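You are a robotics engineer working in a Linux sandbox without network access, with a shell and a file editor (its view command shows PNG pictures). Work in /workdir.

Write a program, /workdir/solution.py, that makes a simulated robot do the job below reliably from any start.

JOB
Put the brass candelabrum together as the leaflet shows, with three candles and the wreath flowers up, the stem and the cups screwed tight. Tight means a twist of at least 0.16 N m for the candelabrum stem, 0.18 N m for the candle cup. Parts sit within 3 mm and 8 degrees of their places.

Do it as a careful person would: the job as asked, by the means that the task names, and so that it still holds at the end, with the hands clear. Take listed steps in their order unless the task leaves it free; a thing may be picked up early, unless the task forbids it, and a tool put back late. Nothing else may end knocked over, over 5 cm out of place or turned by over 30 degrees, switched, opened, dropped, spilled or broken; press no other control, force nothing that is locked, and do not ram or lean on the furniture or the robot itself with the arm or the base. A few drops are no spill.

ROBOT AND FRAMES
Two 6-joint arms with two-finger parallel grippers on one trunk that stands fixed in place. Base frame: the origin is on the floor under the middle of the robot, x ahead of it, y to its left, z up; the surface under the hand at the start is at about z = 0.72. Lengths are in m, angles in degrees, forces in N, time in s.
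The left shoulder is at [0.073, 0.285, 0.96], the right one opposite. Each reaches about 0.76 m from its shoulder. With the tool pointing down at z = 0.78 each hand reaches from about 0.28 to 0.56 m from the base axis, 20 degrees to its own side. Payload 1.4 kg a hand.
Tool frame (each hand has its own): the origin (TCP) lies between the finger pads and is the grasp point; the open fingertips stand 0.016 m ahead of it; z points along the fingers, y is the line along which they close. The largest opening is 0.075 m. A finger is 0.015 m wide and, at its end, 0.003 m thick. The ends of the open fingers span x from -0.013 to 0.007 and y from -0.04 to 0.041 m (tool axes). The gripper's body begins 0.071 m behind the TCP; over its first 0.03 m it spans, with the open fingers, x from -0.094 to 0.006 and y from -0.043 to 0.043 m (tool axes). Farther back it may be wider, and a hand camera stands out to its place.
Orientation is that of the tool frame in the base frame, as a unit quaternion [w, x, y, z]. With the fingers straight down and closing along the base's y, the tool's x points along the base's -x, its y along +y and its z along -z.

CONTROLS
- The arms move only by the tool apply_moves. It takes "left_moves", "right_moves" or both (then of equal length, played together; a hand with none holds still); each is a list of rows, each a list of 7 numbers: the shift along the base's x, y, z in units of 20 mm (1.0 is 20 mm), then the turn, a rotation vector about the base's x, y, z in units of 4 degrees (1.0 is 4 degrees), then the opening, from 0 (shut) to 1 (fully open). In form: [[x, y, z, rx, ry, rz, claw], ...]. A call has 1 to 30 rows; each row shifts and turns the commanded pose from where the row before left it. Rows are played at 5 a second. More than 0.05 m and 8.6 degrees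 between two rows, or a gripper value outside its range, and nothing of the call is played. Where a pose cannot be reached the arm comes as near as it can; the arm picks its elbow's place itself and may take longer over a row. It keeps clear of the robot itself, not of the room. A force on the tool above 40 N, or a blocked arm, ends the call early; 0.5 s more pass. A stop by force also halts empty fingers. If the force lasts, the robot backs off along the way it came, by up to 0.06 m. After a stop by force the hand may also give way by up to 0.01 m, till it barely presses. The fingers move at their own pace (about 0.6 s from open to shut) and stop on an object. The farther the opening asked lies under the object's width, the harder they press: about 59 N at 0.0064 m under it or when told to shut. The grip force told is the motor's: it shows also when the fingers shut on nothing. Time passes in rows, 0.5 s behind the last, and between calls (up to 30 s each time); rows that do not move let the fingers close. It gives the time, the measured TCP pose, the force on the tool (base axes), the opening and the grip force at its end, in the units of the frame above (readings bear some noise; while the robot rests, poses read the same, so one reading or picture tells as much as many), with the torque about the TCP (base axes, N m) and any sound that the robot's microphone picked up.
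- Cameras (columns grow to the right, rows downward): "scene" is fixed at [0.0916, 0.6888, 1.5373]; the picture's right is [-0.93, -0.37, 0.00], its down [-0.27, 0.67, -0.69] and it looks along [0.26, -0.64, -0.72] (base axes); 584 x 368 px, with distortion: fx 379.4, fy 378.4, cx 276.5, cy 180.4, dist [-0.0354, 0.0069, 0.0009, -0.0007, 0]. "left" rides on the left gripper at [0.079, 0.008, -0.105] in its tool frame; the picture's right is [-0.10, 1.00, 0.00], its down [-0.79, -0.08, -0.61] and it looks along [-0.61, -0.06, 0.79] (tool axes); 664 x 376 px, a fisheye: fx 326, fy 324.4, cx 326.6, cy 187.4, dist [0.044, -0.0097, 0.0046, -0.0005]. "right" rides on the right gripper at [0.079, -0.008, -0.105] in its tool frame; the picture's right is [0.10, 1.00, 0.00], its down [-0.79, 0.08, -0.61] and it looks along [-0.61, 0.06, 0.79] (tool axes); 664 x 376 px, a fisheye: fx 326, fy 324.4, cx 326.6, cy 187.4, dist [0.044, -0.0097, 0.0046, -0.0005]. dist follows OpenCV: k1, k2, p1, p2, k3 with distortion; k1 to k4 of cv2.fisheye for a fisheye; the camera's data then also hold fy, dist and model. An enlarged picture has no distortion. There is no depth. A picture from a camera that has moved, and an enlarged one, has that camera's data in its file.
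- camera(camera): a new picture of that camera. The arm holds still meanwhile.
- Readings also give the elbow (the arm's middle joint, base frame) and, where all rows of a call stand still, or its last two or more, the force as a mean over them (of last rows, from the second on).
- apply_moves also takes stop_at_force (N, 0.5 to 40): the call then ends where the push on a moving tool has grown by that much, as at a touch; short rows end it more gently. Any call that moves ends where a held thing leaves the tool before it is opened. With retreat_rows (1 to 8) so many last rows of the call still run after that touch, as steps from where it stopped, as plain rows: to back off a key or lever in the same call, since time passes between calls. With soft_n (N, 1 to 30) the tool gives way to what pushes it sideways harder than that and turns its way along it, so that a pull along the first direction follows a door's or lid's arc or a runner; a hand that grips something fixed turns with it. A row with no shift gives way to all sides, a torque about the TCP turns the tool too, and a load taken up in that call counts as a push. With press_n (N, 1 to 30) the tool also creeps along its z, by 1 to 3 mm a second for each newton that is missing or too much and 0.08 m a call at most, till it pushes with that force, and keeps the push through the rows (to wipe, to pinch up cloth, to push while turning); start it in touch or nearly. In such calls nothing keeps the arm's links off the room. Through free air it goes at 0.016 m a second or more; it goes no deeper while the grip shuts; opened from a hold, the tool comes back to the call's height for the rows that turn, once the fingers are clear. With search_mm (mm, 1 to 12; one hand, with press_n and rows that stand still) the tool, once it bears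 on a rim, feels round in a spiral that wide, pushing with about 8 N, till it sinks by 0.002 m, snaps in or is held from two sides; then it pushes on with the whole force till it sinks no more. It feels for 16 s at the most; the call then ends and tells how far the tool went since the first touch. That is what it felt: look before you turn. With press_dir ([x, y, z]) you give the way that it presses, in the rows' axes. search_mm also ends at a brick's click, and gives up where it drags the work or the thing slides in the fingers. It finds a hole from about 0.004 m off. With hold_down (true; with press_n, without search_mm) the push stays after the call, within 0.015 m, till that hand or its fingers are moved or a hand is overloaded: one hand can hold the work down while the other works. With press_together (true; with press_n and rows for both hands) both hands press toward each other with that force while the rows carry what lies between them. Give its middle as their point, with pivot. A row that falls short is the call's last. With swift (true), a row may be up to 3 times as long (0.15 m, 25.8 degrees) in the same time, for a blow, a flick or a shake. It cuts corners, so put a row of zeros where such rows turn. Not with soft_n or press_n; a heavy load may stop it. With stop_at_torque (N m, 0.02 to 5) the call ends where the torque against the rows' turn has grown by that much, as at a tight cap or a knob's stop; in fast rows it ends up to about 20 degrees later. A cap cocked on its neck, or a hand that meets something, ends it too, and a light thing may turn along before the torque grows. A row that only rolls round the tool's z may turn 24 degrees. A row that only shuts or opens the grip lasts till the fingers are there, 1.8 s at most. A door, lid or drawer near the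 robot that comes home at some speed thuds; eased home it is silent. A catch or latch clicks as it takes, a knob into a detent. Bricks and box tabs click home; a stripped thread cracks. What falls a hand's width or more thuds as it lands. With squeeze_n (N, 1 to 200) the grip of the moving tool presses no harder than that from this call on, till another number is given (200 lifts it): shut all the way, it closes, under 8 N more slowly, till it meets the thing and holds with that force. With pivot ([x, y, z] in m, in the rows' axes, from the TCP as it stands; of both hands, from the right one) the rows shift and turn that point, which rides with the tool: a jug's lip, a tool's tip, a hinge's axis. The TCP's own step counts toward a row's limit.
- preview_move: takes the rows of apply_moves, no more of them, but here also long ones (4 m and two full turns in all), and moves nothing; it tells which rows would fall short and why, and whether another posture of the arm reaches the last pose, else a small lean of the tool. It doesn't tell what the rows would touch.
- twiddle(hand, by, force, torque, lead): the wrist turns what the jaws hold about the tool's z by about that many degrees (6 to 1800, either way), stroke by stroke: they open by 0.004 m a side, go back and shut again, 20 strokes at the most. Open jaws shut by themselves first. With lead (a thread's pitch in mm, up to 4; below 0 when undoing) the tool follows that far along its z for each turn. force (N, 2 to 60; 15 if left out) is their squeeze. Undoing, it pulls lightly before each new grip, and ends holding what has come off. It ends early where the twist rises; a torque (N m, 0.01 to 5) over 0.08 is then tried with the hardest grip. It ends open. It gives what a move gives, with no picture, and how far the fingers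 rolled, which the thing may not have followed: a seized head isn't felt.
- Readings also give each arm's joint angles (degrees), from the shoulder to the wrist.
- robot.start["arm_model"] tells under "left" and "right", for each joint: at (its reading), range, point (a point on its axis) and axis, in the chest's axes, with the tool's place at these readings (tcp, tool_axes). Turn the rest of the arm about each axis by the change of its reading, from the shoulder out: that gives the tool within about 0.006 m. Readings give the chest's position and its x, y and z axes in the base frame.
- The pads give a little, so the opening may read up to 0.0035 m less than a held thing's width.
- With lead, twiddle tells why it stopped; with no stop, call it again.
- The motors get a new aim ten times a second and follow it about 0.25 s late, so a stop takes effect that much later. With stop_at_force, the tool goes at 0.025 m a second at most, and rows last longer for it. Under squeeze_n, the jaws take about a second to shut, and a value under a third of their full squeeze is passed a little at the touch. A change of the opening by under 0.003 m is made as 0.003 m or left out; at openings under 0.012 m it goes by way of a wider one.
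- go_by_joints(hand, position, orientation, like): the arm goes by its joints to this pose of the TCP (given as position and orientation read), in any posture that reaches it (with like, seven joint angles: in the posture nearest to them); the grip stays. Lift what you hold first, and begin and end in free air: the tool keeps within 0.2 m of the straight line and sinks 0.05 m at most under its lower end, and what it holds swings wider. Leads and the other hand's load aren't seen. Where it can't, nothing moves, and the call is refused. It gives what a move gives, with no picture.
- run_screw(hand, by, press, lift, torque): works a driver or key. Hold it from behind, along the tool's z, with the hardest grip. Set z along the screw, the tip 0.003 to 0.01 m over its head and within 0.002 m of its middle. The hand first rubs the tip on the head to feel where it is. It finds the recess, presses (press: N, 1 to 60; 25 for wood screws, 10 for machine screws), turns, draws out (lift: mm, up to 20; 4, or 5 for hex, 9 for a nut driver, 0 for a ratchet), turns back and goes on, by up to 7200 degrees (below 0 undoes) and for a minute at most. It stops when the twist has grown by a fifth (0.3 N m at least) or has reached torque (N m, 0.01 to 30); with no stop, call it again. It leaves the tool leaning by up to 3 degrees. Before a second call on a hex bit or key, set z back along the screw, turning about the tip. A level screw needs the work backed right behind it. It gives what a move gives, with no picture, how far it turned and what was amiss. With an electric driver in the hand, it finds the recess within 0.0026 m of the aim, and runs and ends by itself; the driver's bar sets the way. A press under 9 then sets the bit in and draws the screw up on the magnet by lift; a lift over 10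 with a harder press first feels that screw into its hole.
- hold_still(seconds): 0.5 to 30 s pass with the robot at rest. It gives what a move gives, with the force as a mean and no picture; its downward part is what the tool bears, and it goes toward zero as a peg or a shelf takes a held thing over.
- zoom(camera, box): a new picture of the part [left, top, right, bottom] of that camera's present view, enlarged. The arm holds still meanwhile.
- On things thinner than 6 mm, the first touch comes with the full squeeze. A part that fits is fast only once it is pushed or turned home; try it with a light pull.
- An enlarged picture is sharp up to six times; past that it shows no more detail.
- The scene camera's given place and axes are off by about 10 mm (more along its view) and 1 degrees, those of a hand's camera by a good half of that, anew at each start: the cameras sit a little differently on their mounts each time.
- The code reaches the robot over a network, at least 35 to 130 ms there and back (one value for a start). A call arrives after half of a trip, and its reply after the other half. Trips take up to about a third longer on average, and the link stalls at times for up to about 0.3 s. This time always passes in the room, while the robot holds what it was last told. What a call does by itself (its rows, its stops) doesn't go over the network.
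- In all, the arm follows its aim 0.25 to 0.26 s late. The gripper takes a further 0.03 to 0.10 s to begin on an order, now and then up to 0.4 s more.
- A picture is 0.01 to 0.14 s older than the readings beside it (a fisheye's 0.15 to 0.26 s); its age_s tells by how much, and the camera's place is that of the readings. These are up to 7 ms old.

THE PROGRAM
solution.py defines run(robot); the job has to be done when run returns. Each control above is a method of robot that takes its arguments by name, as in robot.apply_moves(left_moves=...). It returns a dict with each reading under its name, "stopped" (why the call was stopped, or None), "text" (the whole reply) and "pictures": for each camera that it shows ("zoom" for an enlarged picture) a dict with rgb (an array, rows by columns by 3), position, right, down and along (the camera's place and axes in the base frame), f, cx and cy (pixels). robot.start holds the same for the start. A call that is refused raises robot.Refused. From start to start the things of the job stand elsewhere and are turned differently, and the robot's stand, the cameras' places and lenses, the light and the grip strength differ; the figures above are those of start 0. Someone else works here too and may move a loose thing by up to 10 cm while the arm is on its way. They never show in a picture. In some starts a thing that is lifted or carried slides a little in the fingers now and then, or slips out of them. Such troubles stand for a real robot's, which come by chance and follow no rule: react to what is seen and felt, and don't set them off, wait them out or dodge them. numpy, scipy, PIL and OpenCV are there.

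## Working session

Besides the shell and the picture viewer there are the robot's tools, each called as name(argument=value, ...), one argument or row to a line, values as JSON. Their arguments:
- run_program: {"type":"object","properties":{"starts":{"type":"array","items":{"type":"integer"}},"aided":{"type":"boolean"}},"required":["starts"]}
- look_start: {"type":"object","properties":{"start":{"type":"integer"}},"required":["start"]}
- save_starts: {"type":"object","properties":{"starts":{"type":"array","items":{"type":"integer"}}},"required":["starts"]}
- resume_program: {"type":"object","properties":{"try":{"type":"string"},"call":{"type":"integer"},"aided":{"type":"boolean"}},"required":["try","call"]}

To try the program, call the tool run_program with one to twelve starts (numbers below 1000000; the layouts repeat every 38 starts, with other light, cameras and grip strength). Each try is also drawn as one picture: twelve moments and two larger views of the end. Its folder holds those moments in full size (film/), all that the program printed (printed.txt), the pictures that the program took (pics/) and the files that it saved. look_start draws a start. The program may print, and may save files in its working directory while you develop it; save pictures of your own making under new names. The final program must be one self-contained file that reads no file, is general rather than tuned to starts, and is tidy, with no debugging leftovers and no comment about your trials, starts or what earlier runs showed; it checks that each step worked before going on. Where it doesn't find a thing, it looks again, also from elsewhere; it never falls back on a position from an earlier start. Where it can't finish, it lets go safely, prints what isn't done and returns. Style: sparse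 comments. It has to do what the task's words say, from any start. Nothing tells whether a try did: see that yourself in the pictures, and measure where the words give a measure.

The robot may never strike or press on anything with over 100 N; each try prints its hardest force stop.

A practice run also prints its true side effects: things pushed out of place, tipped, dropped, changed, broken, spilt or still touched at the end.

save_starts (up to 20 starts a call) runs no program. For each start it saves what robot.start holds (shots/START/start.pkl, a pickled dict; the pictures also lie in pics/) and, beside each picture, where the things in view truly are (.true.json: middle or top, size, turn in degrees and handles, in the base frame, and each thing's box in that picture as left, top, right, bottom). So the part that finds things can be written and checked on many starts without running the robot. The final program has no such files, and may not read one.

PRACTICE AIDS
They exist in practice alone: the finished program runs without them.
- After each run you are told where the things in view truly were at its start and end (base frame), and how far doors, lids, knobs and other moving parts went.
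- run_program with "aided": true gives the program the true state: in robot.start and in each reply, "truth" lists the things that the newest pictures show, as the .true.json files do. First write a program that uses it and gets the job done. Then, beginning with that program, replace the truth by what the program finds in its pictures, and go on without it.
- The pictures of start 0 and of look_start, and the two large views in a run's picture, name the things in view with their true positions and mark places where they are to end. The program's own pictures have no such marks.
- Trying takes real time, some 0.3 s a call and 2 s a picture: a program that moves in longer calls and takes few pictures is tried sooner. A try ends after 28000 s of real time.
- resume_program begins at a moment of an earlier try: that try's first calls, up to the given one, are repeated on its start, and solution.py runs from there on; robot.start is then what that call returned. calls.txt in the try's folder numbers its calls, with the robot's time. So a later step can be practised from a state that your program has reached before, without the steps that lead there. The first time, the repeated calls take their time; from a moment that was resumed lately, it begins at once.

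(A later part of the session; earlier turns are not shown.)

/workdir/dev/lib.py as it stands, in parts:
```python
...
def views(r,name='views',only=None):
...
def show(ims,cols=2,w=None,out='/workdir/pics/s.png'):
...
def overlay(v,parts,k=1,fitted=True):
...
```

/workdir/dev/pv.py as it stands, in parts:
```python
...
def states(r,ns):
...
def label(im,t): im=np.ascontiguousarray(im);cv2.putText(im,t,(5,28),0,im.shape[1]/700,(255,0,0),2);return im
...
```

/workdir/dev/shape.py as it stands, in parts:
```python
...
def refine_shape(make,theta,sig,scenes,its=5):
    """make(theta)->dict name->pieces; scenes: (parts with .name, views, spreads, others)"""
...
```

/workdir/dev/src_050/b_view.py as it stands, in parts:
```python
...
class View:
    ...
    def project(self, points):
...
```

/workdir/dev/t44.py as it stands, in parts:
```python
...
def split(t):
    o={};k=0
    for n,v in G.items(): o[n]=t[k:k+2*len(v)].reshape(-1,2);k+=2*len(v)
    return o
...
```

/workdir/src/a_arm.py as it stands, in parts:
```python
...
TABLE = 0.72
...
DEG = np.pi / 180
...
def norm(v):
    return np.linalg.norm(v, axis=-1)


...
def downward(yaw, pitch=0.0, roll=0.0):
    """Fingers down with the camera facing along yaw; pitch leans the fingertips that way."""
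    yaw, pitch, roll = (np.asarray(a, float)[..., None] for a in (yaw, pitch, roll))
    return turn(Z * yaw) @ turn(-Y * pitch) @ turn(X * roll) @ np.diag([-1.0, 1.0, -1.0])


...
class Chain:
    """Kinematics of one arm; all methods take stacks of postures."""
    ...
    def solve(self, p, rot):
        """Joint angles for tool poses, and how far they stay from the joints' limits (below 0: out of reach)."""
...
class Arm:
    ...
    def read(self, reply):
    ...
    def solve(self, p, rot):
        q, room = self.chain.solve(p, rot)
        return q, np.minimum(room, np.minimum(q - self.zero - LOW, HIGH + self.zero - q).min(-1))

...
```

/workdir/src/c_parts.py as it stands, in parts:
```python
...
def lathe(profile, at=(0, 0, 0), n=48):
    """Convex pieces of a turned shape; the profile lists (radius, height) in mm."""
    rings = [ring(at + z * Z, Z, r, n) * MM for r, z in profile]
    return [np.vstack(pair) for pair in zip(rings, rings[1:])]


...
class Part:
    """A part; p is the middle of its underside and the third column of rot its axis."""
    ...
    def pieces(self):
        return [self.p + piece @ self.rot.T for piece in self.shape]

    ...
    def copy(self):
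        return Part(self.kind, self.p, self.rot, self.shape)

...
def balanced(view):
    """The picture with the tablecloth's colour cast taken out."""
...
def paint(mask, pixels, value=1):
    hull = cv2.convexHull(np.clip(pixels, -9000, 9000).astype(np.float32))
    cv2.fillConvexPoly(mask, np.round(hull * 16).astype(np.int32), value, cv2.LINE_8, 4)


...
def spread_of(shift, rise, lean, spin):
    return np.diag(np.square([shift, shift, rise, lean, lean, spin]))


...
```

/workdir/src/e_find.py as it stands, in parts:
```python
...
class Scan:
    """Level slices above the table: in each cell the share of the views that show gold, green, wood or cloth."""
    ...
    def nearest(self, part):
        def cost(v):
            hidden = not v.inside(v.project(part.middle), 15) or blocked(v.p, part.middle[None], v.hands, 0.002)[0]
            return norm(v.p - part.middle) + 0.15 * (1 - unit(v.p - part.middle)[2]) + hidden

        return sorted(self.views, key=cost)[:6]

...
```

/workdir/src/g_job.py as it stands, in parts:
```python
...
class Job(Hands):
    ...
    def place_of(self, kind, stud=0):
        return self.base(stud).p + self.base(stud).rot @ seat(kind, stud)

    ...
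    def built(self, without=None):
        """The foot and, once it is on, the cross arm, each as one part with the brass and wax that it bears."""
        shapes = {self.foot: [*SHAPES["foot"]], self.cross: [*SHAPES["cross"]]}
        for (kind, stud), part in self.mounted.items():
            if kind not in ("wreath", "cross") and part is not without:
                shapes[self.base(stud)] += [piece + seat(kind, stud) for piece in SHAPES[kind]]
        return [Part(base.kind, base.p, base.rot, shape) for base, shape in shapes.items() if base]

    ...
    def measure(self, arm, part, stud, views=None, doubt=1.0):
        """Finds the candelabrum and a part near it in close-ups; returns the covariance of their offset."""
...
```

View /workdir/pics/s.png

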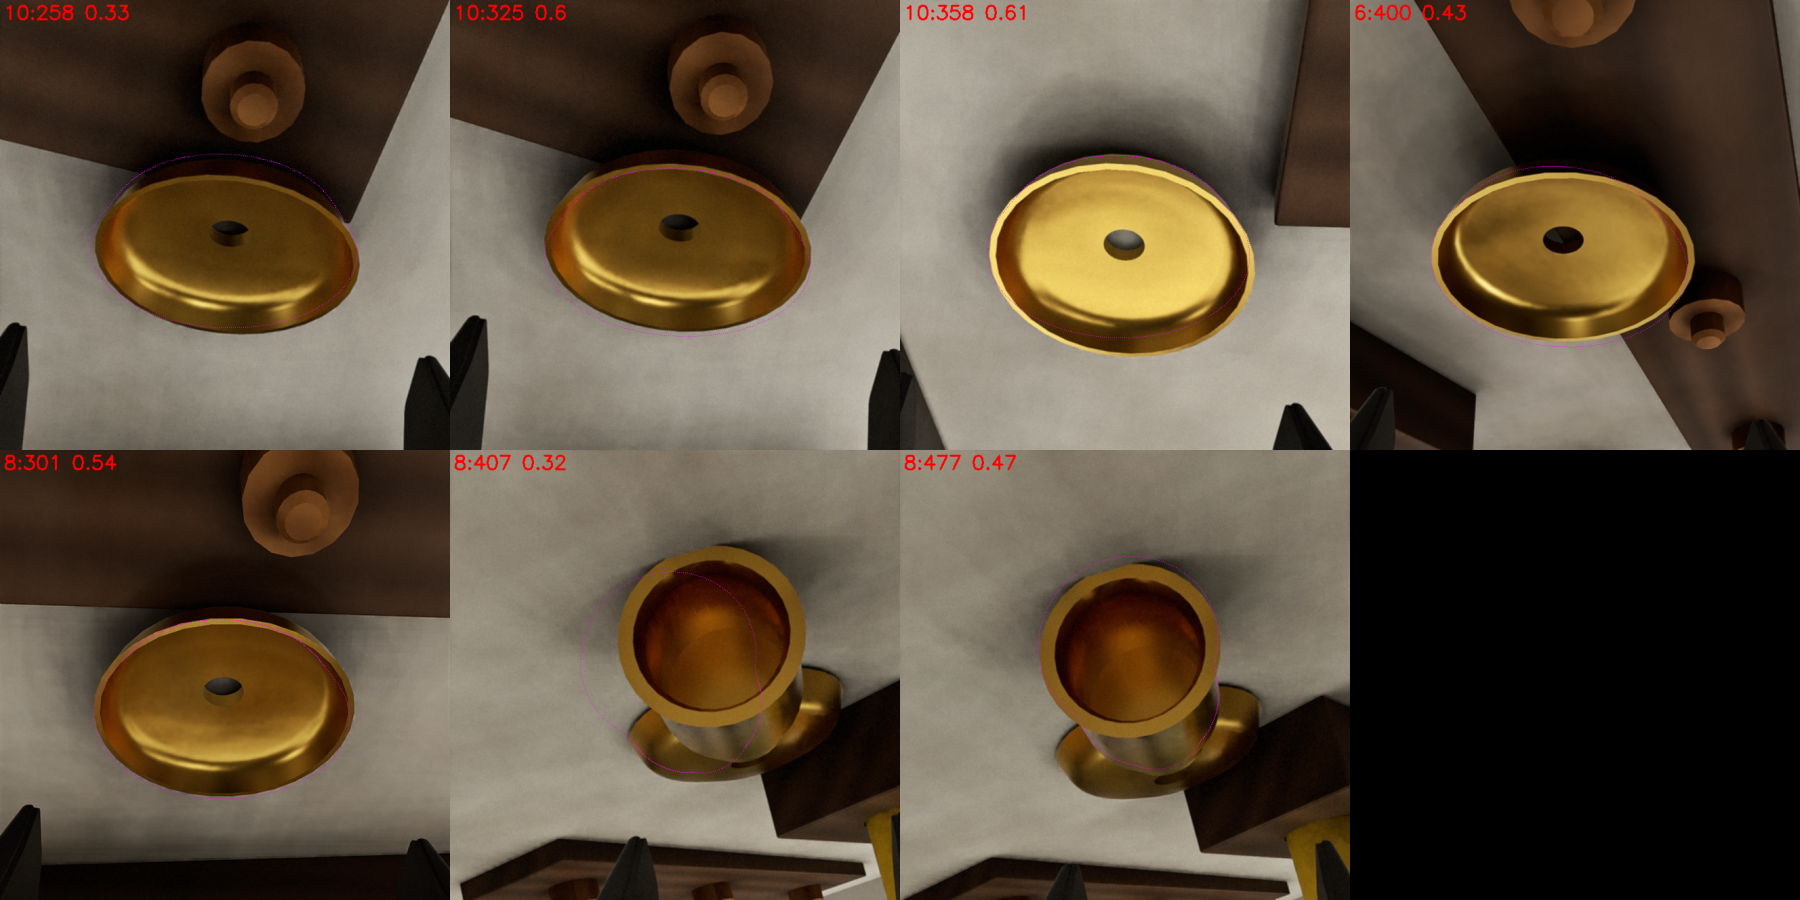

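```bash
cd /workdir && cat > /tmp/a.py <<'E'
exec(open('/workdir/dev/lib.py').read())
c=Chain(-1)
for z in(.824,.878):
  for pitch in(0,10,20,-10,-20,-30):
    o=[]
    for r in np.arange(.42,.53,.01):
        p=np.tile([.06+r,-.3,z],(72,1));y=np.arange(-180,180,5)*DEG
        ok=np.min([c.solve(p+Z*h,downward(y,pitch*DEG))[1] for h in(0,.02)],0)>4*DEG;L,n=ndimage.label(ok);o.append(max([5*(L==k+1).sum()-5 for k in range(n)],default=0))
    print(z,pitch,np.array(o))
E
python3 /tmp/a.py; grep -h "screw" runs/052*/log.txt | awk '{printf "%s%s:%d ", $3,$4,$6-$7}'
```

```text
0.824 0 [230 230 230 230 230 230  70  55  40  25  15   0]
0.824 10 [220 220 220 220 220 220 220 220 220 220   0   0]
0.824 20 [210 210 210 210 210 210 220 210 190 180 150 130]
0.824 -10 [105  90  75  70  60  55  45  40  35  25  20  10]
0.824 -20 [60 55 55 50 45 40 35 35 30 25 20 15]
0.824 -30 [55 50 50 40 35 35 30 30 25 25 20 15]
0.878 0 [230 230 230  85  60  45  30  20   5   0   0   0]
0.878 10 [220 220 220 220 220 220 200 150   0   0   0   0]
0.878 20 [210 210 210 210 200 190 180 170 150 130 100  70]
0.878 -10 [65 60 50 45 40 35 30 25 20 15 10  0]
0.878 -20 [45 45 40 35 35 30 25 25 20 20 15 10]
0.878 -30 [45 40 40 30 30 30 25 25 20 20 15 15]
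stem0:190 cup0:190 cup1:190 cup-1:190 stem0:190 cup0:190 cup1:190 cup-1:190 stem0:190 cup0:190 cup1:190 cup-1:190 stem0:90 cup0:45 cup1:190 stem0:50 stem0:190 cup0:190 cup1:190 cup-1:190 
```

```bash
cd /workdir && grep -h "^\[821\]" runs/052_start6/log.txt | cut -c1-100 | head; grep -h "guess" runs/052*/log.txt runs/050*/log.txt | awk '$5>.35 && $4+$5>1.05 && $3=="cup"{printf "%.1f\n",$4+$5}' | sort | uniq -c | tr '\n' ' '; cat > /tmp/a.py <<'E'
exec(open('/workdir/dev/pv.py').read().split("if __name__")[0])
for s in(2,3,6,7,8,10):
    r=f'052_start{s}';V=views(r,only=lambda d:d['tag']=='survey');j=states(r,[V[0].call])[V[0].call];sc=Scan(V,j.hidden)
    cr=next(p for p in j.parts if p.kind=='cross');o=[]
    for p in [Part('cup',[*cr.p[:2],TABLE+.014])]+[p for p in j.parts if p.kind in('cup','pan','stem')]:
        px=[]
        for v in sc.nearest(p):
            m=np.zeros(v.size[::-1],np.uint8)
            for q in p.pieces(): paint(m,v.project(q))
            px.append(balanced(v)[m>0])
        px=np.vstack(px);o.append(f'{p.kind[0]}{np.median(px[:,0]/(px[:,1]+1)):.2f}')
    print(s,*o)
E
python3 /tmp/a.py
```

```text
[821] candelabrum 0.78 [-1.2917  0.2088 -0.5799]
[821]    check candle [0.87] [ 0.4677 -0.1169  0.7835]
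[821]   guess candle 0.57 0.87
[821]    check cup [0.42 0.36] [0.4224 0.5393 0.7381]
[821]   guess cup 0.67 0.42
[821]    check candle [0.25] [0.4255 0.541  0.7836]
[821]   guess candle 0.52 0.25
[821]    check candle [0.78] [ 0.5078 -0.2619  0.7834]
[821]   guess candle 0.51 0.78
[821]    check candle [0.84] [ 0.4878 -0.1896  0.7834]
      6 1.1       2 1.2       2 1.3       1 1.4      13 1.5     100 1.6     112 1.7       8 1.8 2 c1.39 s1.27 p1.27 p1.34 c1.25 c1.25 c1.29 p1.19
3 c1.36 p1.18 s1.27 p1.25 p1.15 c1.28 c1.23 c1.24
6 c1.37 p1.22 s1.26 p1.22 c1.26 c1.25 c1.26 p1.31
7 c1.39 s1.25 p1.25 p1.22 p1.25 c1.28 c1.21 c1.25
8 c1.43 s1.25 p1.25 p1.25 p1.21 c1.27 c1.22 c1.26
10 c1.40 s1.21 p1.23 p1.20 c1.25 c1.20 c1.18 p1.17
```

```bash
cd /workdir && cat > dev/t47.py <<'E'
exec(open('/workdir/dev/pv.py').read().split("if __name__")[0]);exec(open('/workdir/dev/shape.py').read())
def log(*a): pass
ims=[]
for kind,G in (('cup',[(9.5,0),(10, 1), (10, 8), (13.5, 13), (13.5, 33), (14.6, 35),(14.6,36)]),('candle',[(11, 0), (11, 100), (9.6, 108), (2, 115)]),('pan',[(12,0),(20.6,2),(23.7,3.9),(26.9,10.6)])):
  scenes=[]
  for s in(2,3,8,10):
    r=f'052_start{s}';P=views(r,only=lambda d:d['tag']==kind);C=sorted({v.call for v in P});C=[n for i,n in enumerate(C) if i==0 or n-C[i-1]>9];S=states(r,C)
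    for n in C:
        j=S[n];arm=next((a for a in j.arms if a.part),None);vs=[v for v in P if v.call==n]
        if not arm: continue
        stud=min((0,1,-1),key=lambda k:norm(j.place_of(kind,k)-arm.part.p));j.measure(arm,arm.part,stud,vs);p=arm.part.copy();p.name=kind
        for v in vs: v.p,v.rot=v.fitted
        scenes.append(([p],vs,[spread_of(.001,.001,.03,1e-3)],j.built()))
  th=np.ravel(G).astype(float);sig=np.full(len(th),1.);sig[1]=.01
  th,sd=refine_shape(lambda t:{kind:lathe(t.reshape(-1,2))},th,sig,scenes,5)
  print(kind,np.round(th.reshape(-1,2),1).tolist(),sd.round(1))
  for p,vs,_,o in scenes[1:7:3]: ims+=[overlay(v,p) for v in vs[:2]]
show(ims[:8],4,450)
E
python3 dev/t47.py | grep -v "^it"
```

```text
[0.93] [0.85] [0.9] [0.69] [0.95] [0.77] [0.9] [0.89] [0.93] [0.95] [0.95] [0.94] it 0 median abs mm 0.065
[0.89] [0.82] [0.74] [0.64] [0.94] [0.77] [0.8] [0.91] [0.92] [0.96] [0.93] [0.82] it 4 median abs mm 0.067
cup [[9.6, -0.0], [10.0, 0.1], [10.1, 8.1], [12.9, 12.8], [12.9, 32.8], [13.3, 34.5], [14.1, 36.1]] [0.7 0.  0.1 0.1 0.1 0.2 0.2 0.2 0.3 0.6 0.4 0.4 0.2 0.1]
[0.94] [0.98] [0.94] [0.96] [0.97] [0.94] [0.91] [0.96] [0.95] [1.] [0.99] [0.97] it 0 median abs mm 0.023
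[0.9] [0.88] [0.96] [0.97] [0.97] [0.93] [0.84] [0.9] [0.96] [1.] [0.98] [0.97] it 4 median abs mm 0.025
candle [[11.1, 0.0], [11.2, 106.1], [8.5, 106.0], [1.5, 112.3]] [0.  0.  0.1 0.5 0.8 0.7 0.5 0.5]
[0.96] [0.88] [0.98] [0.99] [0.72] [0.88] [0.94] [0.97] [0.96] [0.9] [0.93] [0.96] [0.93] it 0 median abs mm 0.066
[0.98] [0.93] [0.97] [0.99] [0.88] [0.92] [0.93] [0.97] [0.91] [0.93] [0.96] [0.99] [0.93] it 4 median abs mm 0.058
pan [[11.0, -0.0], [20.4, 3.0], [24.1, 4.9], [26.8, 10.7]] [0.4 0.  0.2 0.1 0.1 0.1 0.1 0.1]
```

View /workdir/pics/s.png

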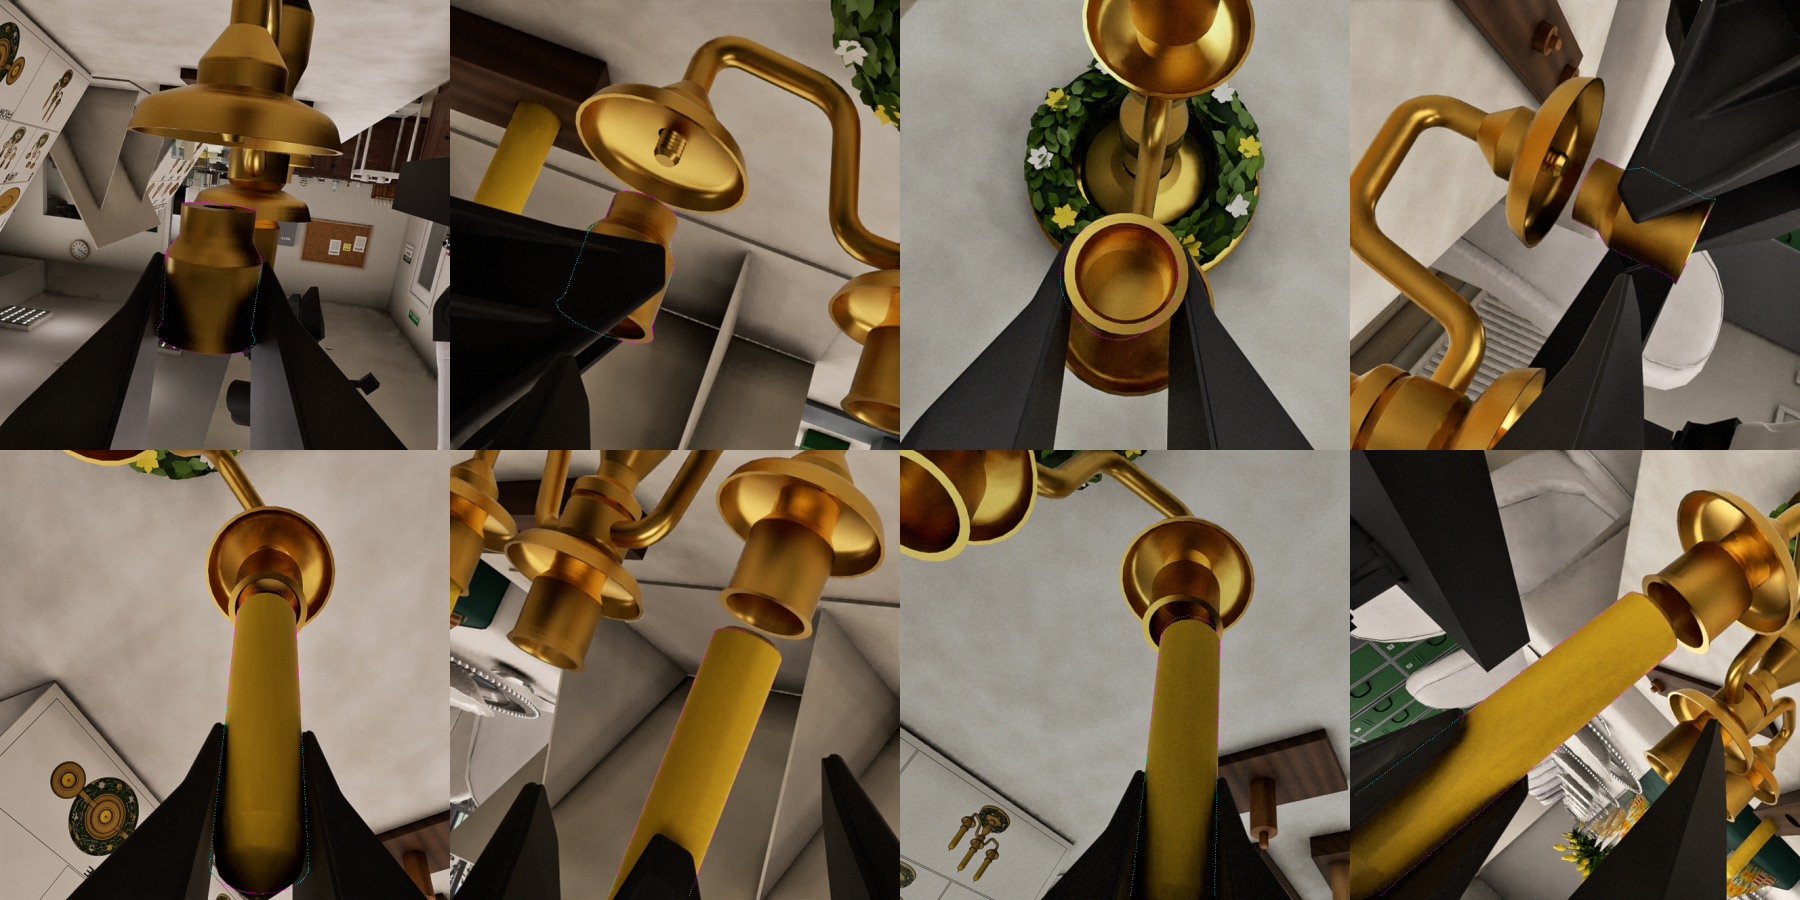

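```bash
cd /workdir && wc -l src/*.py && cat src/a_arm.py src/b_view.py
```

```text
   343 src/a_arm.py
   189 src/b_view.py
   306 src/c_parts.py
   204 src/d_plan.py
   206 src/e_find.py
   197 src/f_hands.py
   588 src/g_job.py
  2033 total
"""Assembles the brass candelabrum: stem, wreath, cross arm, drip pans, cups, candles."""
import collections
import contextlib
import itertools

import cv2
import numpy as np
from scipy import linalg, ndimage, optimize, sparse
from scipy.spatial import ConvexHull
from scipy.spatial.transform import Rotation

TABLE = 0.72
X, Y, Z = np.eye(3)
MM = 0.001
DEG = np.pi / 180


class Trouble(Exception):
    """A step did not work."""


class Lost(Trouble):
    """A part is not where it was thought to be."""


def log(*words):
    print(*words)


def keep(views, tag):
    pass


def unit(v):
    v = np.asarray(v, float)
    return v / (np.linalg.norm(v, axis=-1, keepdims=True) + 1e-12)


def norm(v):
    return np.linalg.norm(v, axis=-1)


def skew(v):
    m = np.zeros(np.shape(v) + (3,))
    m[..., 2, 1], m[..., 0, 2], m[..., 1, 0] = np.moveaxis(v, -1, 0)
    return m - np.swapaxes(m, -1, -2)


def turn(v):
    v = np.asarray(v, float)
    a = norm(v)[..., None, None] + 1e-12
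    k = skew(v) / a
    return np.eye(3) + np.sin(a) * k + (1 - np.cos(a)) * (k @ k)


def turn_of(m):
    return Rotation.from_matrix(m).as_rotvec()


def angle(a, b):
    return np.arccos(np.clip((unit(a) * unit(b)).sum(-1), -1, 1))


def swing(a, b):
    """The shortest turn that takes direction a to b."""
    return turn(unit(np.cross(a, b)) * angle(a, b)[..., None])


def wrap(a):
    return (a + np.pi) % (2 * np.pi) - np.pi


def heading(a):
    return np.stack([np.cos(a), np.sin(a), 0 * a], -1)


def downward(yaw, pitch=0.0, roll=0.0):
    """Fingers down with the camera facing along yaw; pitch leans the fingertips that way."""
    yaw, pitch, roll = (np.asarray(a, float)[..., None] for a in (yaw, pitch, roll))
    return turn(Z * yaw) @ turn(-Y * pitch) @ turn(X * roll) @ np.diag([-1.0, 1.0, -1.0])


# ---------------------------------------------------------------- arms

LOW = np.array([-100, -70, 28, -87, 10, -117]) * DEG
HIGH = np.array([100, 110, 165, 87, 170, 117]) * DEG
LINK_MASS = np.array([1.4, 1.0, 0.45, 0.4, 0.7])
FLEX = np.array([0.0, 0.057, 0.0, 0.34, 0.47, 0.0]) * DEG
PLAY = np.array([0.14, 0.035, 0.03, 0.02, 0.05, 0.035]) * DEG
DROOP = np.array([0.0, 0.0, 0.0, 0.12, 0.055, 0.03]) * DEG
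STIFFNESS = np.array([80, 80, 80, 10, 10, 10])
SAG = np.array([0.0, 0.015, 0.015, 0.0, 0.2, 0.0]) * DEG
LAG = np.array([0.25, 0.05, 0.0, 0.27, 0.36, 0.36]) * DEG
LAG_PER_LOAD = np.array([0.0, 0.094, 0.094, 0.12, 0.35, 0.0]) * DEG
SCATTER = 0.2 * DEG
OPENING = 0.075
MASSES = {"foot": (0.85, 0.006), "stem": (0.275, 0.04), "wreath": (0.02, 0.01), "cross": (0.25, -0.01), "pan": (0.04, 0.003),
          "cup": (0.07, 0.014), "candle": (0.04, 0.05)}
MOUNTS = {"left": ([0.07945, 0.00727, -0.10703], [-0.49623, -0.54761, 1.60189]),
          "right": ([0.0799, -0.00825, -0.10427], [-0.53334, -0.48399, 1.41573])}


class Chain:
    """Kinematics of one arm; all methods take stacks of postures."""

    def __init__(self, side):
        s = self.side = side
        self.points = np.array([[0.06, 0.3 * s, 0.96], [0.08, 0.3 * s, 0.96], [0.08, 0.3 * s, 1.224],
                                [0.02, 0.3 * s, 1.469], [-0.0195, 0.3 * s, 1.543], [0.02, 0.2647 * s, 1.543]])
        self.axes = np.array([-s * Z, Y, Y, Y, -s * X, Y])
        self.tcp = np.array([0.064, 0.1337 * s, 1.543])
        self.tool = np.array([X, s * Z, -s * Y]).T

    def frames(self, q):
        q = np.asarray(q, float)
        steps = turn(self.axes * q[..., None])
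        rot, at = np.eye(3), np.broadcast_to(self.points[0], q.shape[:-1] + (3,))
        points, axes = [], []
        for i, link in enumerate(np.diff(np.vstack([self.points, self.tcp]), axis=0)):
            rot = rot @ steps[..., i, :, :]
            points.append(at)
            axes.append(rot @ self.axes[i])
            at = at + rot @ link
        return at, rot @ self.tool, np.stack(points, -2), np.stack(axes, -2)

    def pose(self, q):
        return self.frames(q)[:2]

    def jacobian(self, q, point=None):
        p, _, points, axes = self.frames(q)
        p = p if point is None else point
        return np.swapaxes(np.concatenate([np.cross(axes, p[..., None, :] - points), axes], -1), -1, -2)

    def solve(self, p, rot):
        """Joint angles for tool poses, and how far they stay from the joints' limits (below 0: out of reach)."""
        s = self.side
        wrist = p - rot @ [0.044, 0, 0.1663] - self.points[0]
        bearing = np.arctan2(wrist[..., 1], wrist[..., 0])
        m = turn(-Z * bearing[..., None]) @ rot @ self.tool.T
        pitch = np.arctan2(-s * m[..., 0, 1], -s * m[..., 2, 1])
        r = np.hypot(wrist[..., 0], wrist[..., 1]) - 0.02 - 0.074 * np.sin(pitch)
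        z = wrist[..., 2] - 0.074 * np.cos(pitch)
        upper, fore, crook = 0.264, np.hypot(0.06, 0.245), np.arctan2(0.06, 0.245)
        elbow = np.arccos(np.clip((r * r + z * z - upper ** 2 - fore ** 2) / (2 * upper * fore), -1, 1))
        shoulder = np.arctan2(r, z) - np.arctan2(fore * np.sin(elbow), upper + fore * np.cos(elbow))
        q = np.stack([-s * bearing, shoulder, elbow + crook, wrap(pitch - shoulder - elbow - crook),
                      np.arccos(np.clip(m[..., 1, 1], -1, 1)), np.arctan2(-s * m[..., 1, 0], s * m[..., 1, 2])], -1)
        return q, np.minimum(q - LOW, HIGH - q).min(-1)

    def torque(self, q, point, force):
        """The joint torques from a force at a point given in the tool's frame."""
        p, rot, points, axes = self.frames(q)
        return (axes * np.cross((p + rot @ point)[..., None, :] - points, force)).sum(-1)

    def weight(self, q):
        """The joint torques from the arm's own weight."""
        p, rot, points, axes = self.frames(q)
        centres = [(points[..., k, :] + points[..., k + 1, :]) / 2 for k in (1, 2, 3)] + [points[..., 5, :], p + rot @ [-0.03, 0, -0.09]]
        return sum((axes * np.cross(centre[..., None, :] - points, -9.81 * mass * Z)).sum(-1) * (np.arange(6) < k + 2)
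                   for k, (centre, mass) in enumerate(zip(centres, LINK_MASS)))


def bend(torque):
    """How far the links give beyond the motors."""
    return FLEX * torque + DROOP * np.tanh(torque / 0.05)


class Arm:
    """One arm. Poses are true ones: the readings corrected by the calibration."""

    def __init__(self, robot, hand):
        self.robot, self.hand = robot, hand
        self.side = 1 if hand == "left" else -1
        self.chain = Chain(self.side)
        self.zero = np.zeros(6)
        self.eye, self.eye_rot = np.array(MOUNTS[hand][0]), turn(MOUNTS[hand][1])
        self.lens = robot.start["pictures"].get(hand) or robot.camera(camera=hand)["pictures"][hand]
        self.other = None
        self.part = self.hold = self.origin = None
        self.push = np.zeros(3)
        self.opening = OPENING
        self.play = np.zeros(6)
        self.motor = None
        self.read(robot.start)
        self.resync()

    def read(self, reply):
        def get(name):
            return np.array(reply[f"{self.hand}_{name}"], float)

        q = np.delete(get("joint angles"), 2) * DEG
        p, rot = self.chain.pose(q)
        told = Rotation.from_quat(np.roll(get("orientation"), -1)).as_matrix()
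        weight = np.array([1e4] * 3 + [1.7e3] * 3)
        rows = np.vstack([self.chain.jacobian(q) * weight[:, None], 2e3 * np.eye(6)])
        miss = np.r_[get("position") - p, turn_of(told @ rot.T)] * weight
        q = q + np.linalg.lstsq(rows, np.r_[miss, np.zeros(6)], rcond=None)[0]
        if self.motor is not None:
            self.play = np.clip(self.play - (q - self.motor), -PLAY, PLAY)
        self.motor = q
        self.slack = bend(self.chain.weight(q) + self.burden(q)) + self.play
        self.gap, self.force, self.torque = float(get("finger_gap")), get("contact_force"), get("torque")
        self.grip_force = float(get("grasp_force"))
        self.reply = reply
        if self.part:
            self.part.place(self.hold, *self.pose)

    def burden(self, q):
        """The joint torques from the held part's weight and from what the hand pushes on."""
        if self.hold is None:
            return self.chain.torque(q, np.zeros(3), -self.push)
        mass, height = MASSES[self.hold.kind]
        return self.chain.torque(q, self.hold.at(height), -9.81 * mass * Z) + self.chain.torque(q, self.hold.p, -self.push)

    @property
    def q(self):
        return self.motor + self.zero + self.slack

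    @property
    def pose(self):
        return self.chain.pose(self.q)

    @property
    def p(self):
        return self.pose[0]

    @property
    def rot(self):
        return self.pose[1]

    def rows(self, aims):
        p, rot = self.chain.pose(np.vstack([self.aim, aims]))
        steps = np.c_[np.diff(p, axis=0) / 0.02, turn_of(rot[1:] @ np.swapaxes(rot[:-1], 1, 2)) / (4 * DEG)]
        return [[*step, self.opening / OPENING] for step in steps.tolist()]

    def send(self, rows, **options):
        reply = self.robot.apply_moves(**{f"{self.hand}_moves": rows}, **options)
        self.read(reply)
        part = self.part
        if part and ("left the tool" in str(reply["stopped"]) or self.gap < GRIPS[part.kind].width * 0.45):
            self.part = self.hold = None
            self.resync()
            raise Lost(f"the {part.kind} slipped out")
        return reply["stopped"]

    def resync(self):
        self.aim, self.doubt = self.motor.copy(), np.full(6, SCATTER ** 2)

    def follow(self, path, rest=0, free=True, push=(0, 0, 0), **options):
        """Plays true postures, leading each joint by what its friction, its load and a push at the end take.

        After a move in free air the belief about the commanded posture is corrected by where the joints landed.
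        """
        path = np.atleast_2d(path)
        before, self.push = self.burden(path), np.array(push, float)
        burden = before + (self.burden(path) - before) * np.linspace(0, 1, len(path) + 1)[1:, None]
        torque = self.chain.weight(path) + burden
        goals = path - self.zero - bend(torque)
        gives, lags = burden / STIFFNESS + SAG * (torque - burden), LAG + LAG_PER_LOAD * np.abs(torque)
        aims, at, play, way = [], self.motor, self.play, np.zeros(6)
        for goal, give, lag in zip(goals, gives, lags):
            step = goal - (at + play)
            moves = np.abs(step) > np.where(step * way > 0, 0, 0.1 * DEG)
            way = np.where(moves, np.sign(step), way)
            play = np.where(moves, -way * PLAY, play)
            at = np.where(moves, goal - play, at)
            aims.append(at - give + way * lag)
        moved = np.abs(at - self.motor) > 2 * SCATTER
        aims = self.spread(aims + aims[-1:] * rest)
        for i in range(0, len(aims), 30):
            stopped = self.send(self.rows(aims[i:i + 30]), **options)
            self.aim, self.doubt = aims[i:i + 30][-1], self.doubt + (0.07 * DEG) ** 2
            if stopped:
                self.resync()
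                return stopped
        if free:
            miss = self.motor - at
            self.doubt = np.maximum(self.doubt, miss ** 2 / 2 - 2 * SCATTER ** 2)
            gain = (moved | (np.abs(miss) > 2 * SCATTER)) * self.doubt / (self.doubt + SCATTER ** 2)
            self.aim, self.doubt = self.aim + gain * miss, self.doubt * (1 - gain)
        return None

    def spread(self, aims):
        """Splits steps that are too long for one row."""
        out, last = [], self.aim
        for aim in aims:
            (p0, p1), (r0, r1) = self.chain.pose(np.array([last, aim]))
            n = int(max(norm(p1 - p0) / 0.042, norm(turn_of(r1 @ r0.T)) / (7.5 * DEG))) + 1
            out += list(np.linspace(last, aim, n + 1)[1:])
            last = aim
        return np.array(out)

    def solve(self, p, rot):
        q, room = self.chain.solve(p, rot)
        return q, np.minimum(room, np.minimum(q - self.zero - LOW, HIGH + self.zero - q).min(-1))

    def line(self, p, rot, step=0.02, start=None):
        """Postures along a straight line to a pose, or None if the arm can't follow it."""
        p0, r0 = self.chain.pose(self.q if start is None else start)
        spin = turn_of(rot @ r0.T)
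        n = int(max(norm(p - p0) / step, norm(spin) / (step * 4))) + 1
        t = np.arange(1, n + 1)[:, None] / n
        path, room = self.solve(p0 + t * (p - p0), turn(t * spin) @ r0)
        return path if room.min() > -DEG else None

    def move(self, p, rot=None, step=0.02, **options):
        path = self.line(np.asarray(p, float), self.rot if rot is None else rot, step)
        if path is None:
            raise Trouble(f"the {self.hand} hand cannot reach {np.round(p, 3)}")
        return self.follow(path, **options)

    def sweep(self, q, start=None, pace=1.0):
        """Postures along a straight line in joint space, easing in and out."""
        q0 = self.q if start is None else start
        p, rot = self.chain.pose(np.linspace(q0, q, 9))
        far = norm(np.diff(p, axis=0)).sum() / 0.035
        wide = norm(turn_of(rot[1:] @ np.swapaxes(rot[:-1], 1, 2))).sum() / (7 * DEG)
        n = int(max(far, wide) * 1.25 / pace) + 2
        t = np.arange(1, n + 1) / n
        return q0 + np.outer(t - 0.4 * np.sin(2 * np.pi * t) / (2 * np.pi), q - q0)

    def grip(self, opening, force=None):
        self.opening = float(np.clip(opening, 0, OPENING))
        options = {} if force is None else {"squeeze_n": force}
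        return self.send([[0] * 6 + [self.opening / OPENING]] * 2, **options)

    def wait(self, rows=2):
        return self.send([[0] * 6 + [self.opening / OPENING]] * rows)

    def camera(self):
        p, rot = self.pose
        return p + rot @ self.eye, rot @ self.eye_rot

    def look(self):
        return View(self.robot.camera(camera=self.hand)["pictures"][self.hand], self)

    def zoom(self, point, radius):
        """An enlarged picture of what lies within the radius of a point."""
        lens = View(self.lens, self)
        half = np.clip(radius / norm(point - lens.p) * lens.f[0], 56, lens.size[1] / 2 - 2)
        u, v = np.clip(lens.project(point), half, lens.size - half)
        box = [int(round(k)) for k in (u - half, v - half, u + half, v + half)]
        return View(self.robot.zoom(camera=self.hand, box=box)["pictures"]["zoom"], self)


# ---------------------------------------------------------------- cameras

class View:
    """A picture from a hand camera, placed by the calibrated arm."""

    def __init__(self, picture, arm):
        self.rgb = np.asarray(picture["rgb"])[..., :3]
        self.size = np.array(self.rgb.shape[1::-1])
        self.f = np.array([picture["f"], picture.get("fy", picture["f"])], float)
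        self.centre = np.array([picture["cx"], picture["cy"]], float) - 0.5
        self.k = np.array(picture["dist"], float) if picture.get("model") == "fisheye" else None
        self.hand, self.bent, self.gap = arm.hand, arm.motor + arm.slack, arm.gap
        self.place(arm)

    def place(self, arm):
        self.tcp, self.tool = arm.chain.pose(self.bent + arm.zero)
        self.p, self.rot = self.tcp + self.tool @ arm.eye, self.tool @ arm.eye_rot
        hands = hand_pieces(self.tcp, self.tool, self.gap, own=True) + hand_pieces(*arm.other.pose, arm.other.gap)
        self.hands = [ConvexHull(piece).equations for piece in hands]

    def warp(self, t):
        k, t2 = self.k, t * t
        return 1 + t2 * (k[0] + t2 * (k[1] + t2 * (k[2] + t2 * k[3])))

    def project(self, points):
        c = (points - self.p) @ self.rot
        if self.k is None:
            scale = 1 / np.maximum(c[..., 2], 1e-3)
        else:
            r = np.hypot(c[..., 0], c[..., 1]) + 1e-9
            t = np.minimum(np.arctan2(r, c[..., 2]), 1.6)
            scale = t * self.warp(t) / r
        return c[..., :2] * scale[..., None] * self.f + self.centre

    def own_rays(self, pixels):
        xy = (pixels - self.centre) / self.f
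        r = norm(xy)[..., None] + 1e-9
        if self.k is None:
            return unit(np.concatenate([xy, np.ones_like(r)], -1))
        t = r
        for _ in range(6):
            t = r / self.warp(t)
        return np.concatenate([xy / r * np.sin(t), np.cos(t)], -1)

    def rays(self, pixels):
        return self.own_rays(np.asarray(pixels, float)) @ self.rot.T

    def inside(self, pixels, margin=0):
        return ((pixels >= margin) & (pixels <= self.size - 1 - margin)).all(-1)


def sample(image, pixels):
    flat = np.asarray(pixels, np.float32).reshape(-1, 2)
    grid = np.pad(flat, ((0, -len(flat) % 1024), (0, 0))).reshape(-1, 1024, 2)
    out = cv2.remap(image, grid, None, cv2.INTER_LINEAR, borderMode=cv2.BORDER_REPLICATE)
    return out.reshape((-1,) + image.shape[2:])[:len(flat)].reshape(np.shape(pixels)[:-1] + image.shape[2:])


def own_fingers(views):
    """The pixels that stay dark in all of a hand's pictures."""
    bright = np.sort([cv2.GaussianBlur(v.rgb.max(-1), (0, 0), 1) for v in views], axis=0)[-2]
    labels, _ = ndimage.label(bright < 0.42 * np.percentile(bright, 75))
    return np.isin(labels, np.setdiff1d(labels[-1], [0]))


def feature_tracks(views, hidden):
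    """Points of the room seen in several views: per sighting its view, track and ray."""
    sift = cv2.SIFT_create(1200, contrastThreshold=0.02)
    found = []
    for v in views:
        mask = 255 - 255 * cv2.dilate(hidden[v.hand].astype(np.uint8), np.ones((13, 13), np.uint8))
        points, marks = sift.detectAndCompute(cv2.cvtColor(v.rgb, cv2.COLOR_RGB2GRAY), mask)
        rays = v.own_rays(np.array([k.pt for k in points]) - 0.25)
        found.append((rays, np.sqrt(marks / marks.sum(1, keepdims=True))))
    first = np.r_[0, np.cumsum([len(rays) for rays, _ in found])]
    links = []
    for i, j in itertools.combinations(range(len(views)), 2):
        like = found[i][1] @ found[j][1].T
        a, b = np.arange(len(like)), like.argmax(1)
        best, mutual = like[a, b], like.argmax(0)[b] == a
        like[a, b] = 0
        ra, rb = found[i][0], found[j][0][b]
        plane = unit(np.cross(ra @ views[i].rot.T, views[j].p - views[i].p))
        ok = mutual & (1 - best < 0.62 * (1 - like.max(1))) & (np.abs((plane * (rb @ views[j].rot.T)).sum(1)) < 0.2)
        if ok.sum() < 14:
            continue
        _, fits = cv2.findEssentialMat(ra[ok, :2] / ra[ok, 2:], rb[ok, :2] / rb[ok, 2:], np.eye(3), cv2.RANSAC, 0.99, 0.003)
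        if fits is not None and fits.sum() >= 12:
            links.append(np.c_[first[i] + a[ok], first[j] + b[ok]][fits.ravel() > 0])
    if len(links) < len(views):
        raise Trouble("the pictures have too little in common to calibrate the arms")
    links = np.vstack(links)
    graph = sparse.coo_matrix((np.ones(len(links)), links.T), shape=(first[-1],) * 2)
    track = sparse.csgraph.connected_components(graph, directed=False)[1]
    view = np.repeat(np.arange(len(views)), np.diff(first))
    count = np.bincount(track)
    distinct = np.bincount(np.unique(np.c_[track, view], axis=0)[:, 0])
    keep = ((count >= 2) & (count == distinct))[track]
    return view[keep], np.unique(track[keep], return_inverse=True)[1], np.vstack([rays for rays, _ in found])[keep]


def calibrate(arms, views, hidden):
    """Bundle adjustment of the joints' zeros and the cameras' mounts.

    Returns the points of the room, and how the corrections move the views with their covariance.
    """
    view, track, seen = feature_tracks(views, hidden)
    n, names = len(views), list(arms)
    across = unit(np.cross(seen, Y))
    across = np.stack([across, np.cross(seen, across)], 1)
    x = np.zeros(24 + 6 * n)
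    spread = np.r_[np.tile([0.025] * 6 + [0.005] * 3 + [0.008] * 3, 2), np.tile([3e-4] * 3 + [1e-3] * 3, n)]

    def cameras():
        places, rots, effect = [], [], np.zeros((n, 6, len(x)))
        for i, v in enumerate(views):
            arm, o, own = arms[v.hand], 12 * names.index(v.hand), 24 + 6 * i
            q = v.bent + arm.zero + x[o:o + 6]
            p, rot = arm.chain.pose(q)
            eye = p + rot @ (arm.eye + x[o + 6:o + 9])
            places.append(eye + x[own:own + 3])
            rots.append(turn(x[own + 3:own + 6]) @ rot @ turn(x[o + 9:o + 12]) @ arm.eye_rot)
            effect[i, :, o:o + 6] = arm.chain.jacobian(q, eye)
            effect[i, :3, o + 6:o + 9] = effect[i, 3:, o + 9:o + 12] = rot
            effect[i, :, own:own + 6] = np.eye(6)
        return np.array(places)[view], np.array(rots)[view], effect.reshape(6 * n, -1)

    rows = np.arange(2 * len(view)).repeat(9)
    cols = np.c_[6 * view[:, None] + np.arange(6), 6 * n + 3 * track[:, None] + np.arange(3)].repeat(2, 0).ravel()
    for it in range(20):
        p, rot, effect = cameras()
        ray = np.einsum("nij,nj->ni", rot, seen)
        if it in (0, 4, 8):
            off = np.eye(3) - ray[:, :, None] * ray[:, None, :]
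            lhs, rhs = np.zeros((track.max() + 1, 3, 3)), np.zeros((track.max() + 1, 3, 1))
            np.add.at(lhs, track, off + 1e-6 * np.eye(3))
            np.add.at(rhs, track, off @ p[..., None] + 1e-6 * (p + ray)[..., None])
            points = np.linalg.solve(lhs, rhs)[..., 0]
        far = norm(points[track] - p)
        toward = unit(points[track] - p)
        sides = np.einsum("nkj,nij->nki", across, rot)
        miss = np.einsum("nki,ni->nk", sides, toward)
        usable = ((toward * ray).sum(1) > 0.9) & (far > 0.1)
        weight = usable / np.sqrt(1 + (norm(miss) / max(0.0015, 0.06 * 0.68 ** it)) ** 2) / 0.0011
        by_point = (sides - miss[:, :, None] * toward[:, None, :]) / np.maximum(far, 0.1)[:, None, None]
        blocks = np.concatenate([-by_point, sides @ skew(toward), by_point], 2) * weight[:, None, None]
        jac = sparse.csr_matrix((blocks.ravel(), (rows, cols)))
        cam, pts, res = jac[:, :6 * n], jac[:, 6 * n:], (miss * weight[:, None]).ravel()
        own = (pts.T @ pts + 30 * sparse.identity(pts.shape[1])).tobsr((3, 3))
        own = sparse.bsr_matrix((np.linalg.inv(own.data), own.indices, own.indptr))
        mixed = cam.T @ pts
        lhs = effect.T @ (cam.T @ cam - mixed @ own @ mixed.T).toarray() @ effect + np.diag(spread ** -2)
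        step = -np.linalg.solve(lhs, effect.T @ (cam.T @ res - mixed @ (own @ (pts.T @ res))) + x / spread ** 2)
        points = points - (own @ (pts.T @ res + mixed.T @ (effect @ step))).reshape(-1, 3)
        x += step
    good = usable & (norm(miss) < 0.003)
    if good.mean() < 0.5:
        raise Trouble("the arms could not be calibrated")
    log("calibration", good.sum(), len(good), np.median(norm(miss)) * 326)
    correct(arms, views, x[:24])
    return points[np.bincount(track, good) >= 3], effect[:, :24], np.linalg.inv(lhs)[:24, :24]


def correct(arms, views, x):
    for arm, own in zip(arms.values(), x.reshape(2, 12)):
        arm.zero = arm.zero + own[:6]
        arm.eye, arm.eye_rot = arm.eye + own[6:9], turn(own[9:]) @ arm.eye_rot
        log("  ", arm.hand, np.round(own[:6] / DEG, 2), np.round(own[6:9] / MM, 1), np.round(own[9:] / DEG, 2))
    for v in views:
        v.place(arms[v.hand])


SURVEY = np.array([
    [46, 4, 109, 66, 90, 46], [12, 21, 99, 38, 63, 96], [-41, 8, 119, 46, 60, 88], [-18, 38, 67, 85, 83, 34],
    [15, 35, 70, 75, 92, -18], [16, 32, 65, 82, 96, -70], [50, 22, 96, 33, 115, -95], [42, 32, 91, 42, 120, -95],
    [8, 11, 122, 33, 124, -94], [-6, 30, 94, 68, 125, -94], [-4, 29, 77, 70, 117, -94], [-19, 31, 72, 71, 104, -83],
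    [-18, 23, 87, 51, 109, -92], [-8, -13, 129, 61, 104, -2]]) * DEG
PARK = np.array([-25, -15, 112, 70, 90, 0]) * DEG


def survey(arm):
    views = []
    for q in SURVEY:
        arm.follow(arm.sweep(q), rest=2)
        views.append(arm.look())
    arm.follow(arm.sweep(PARK))
    return views
```

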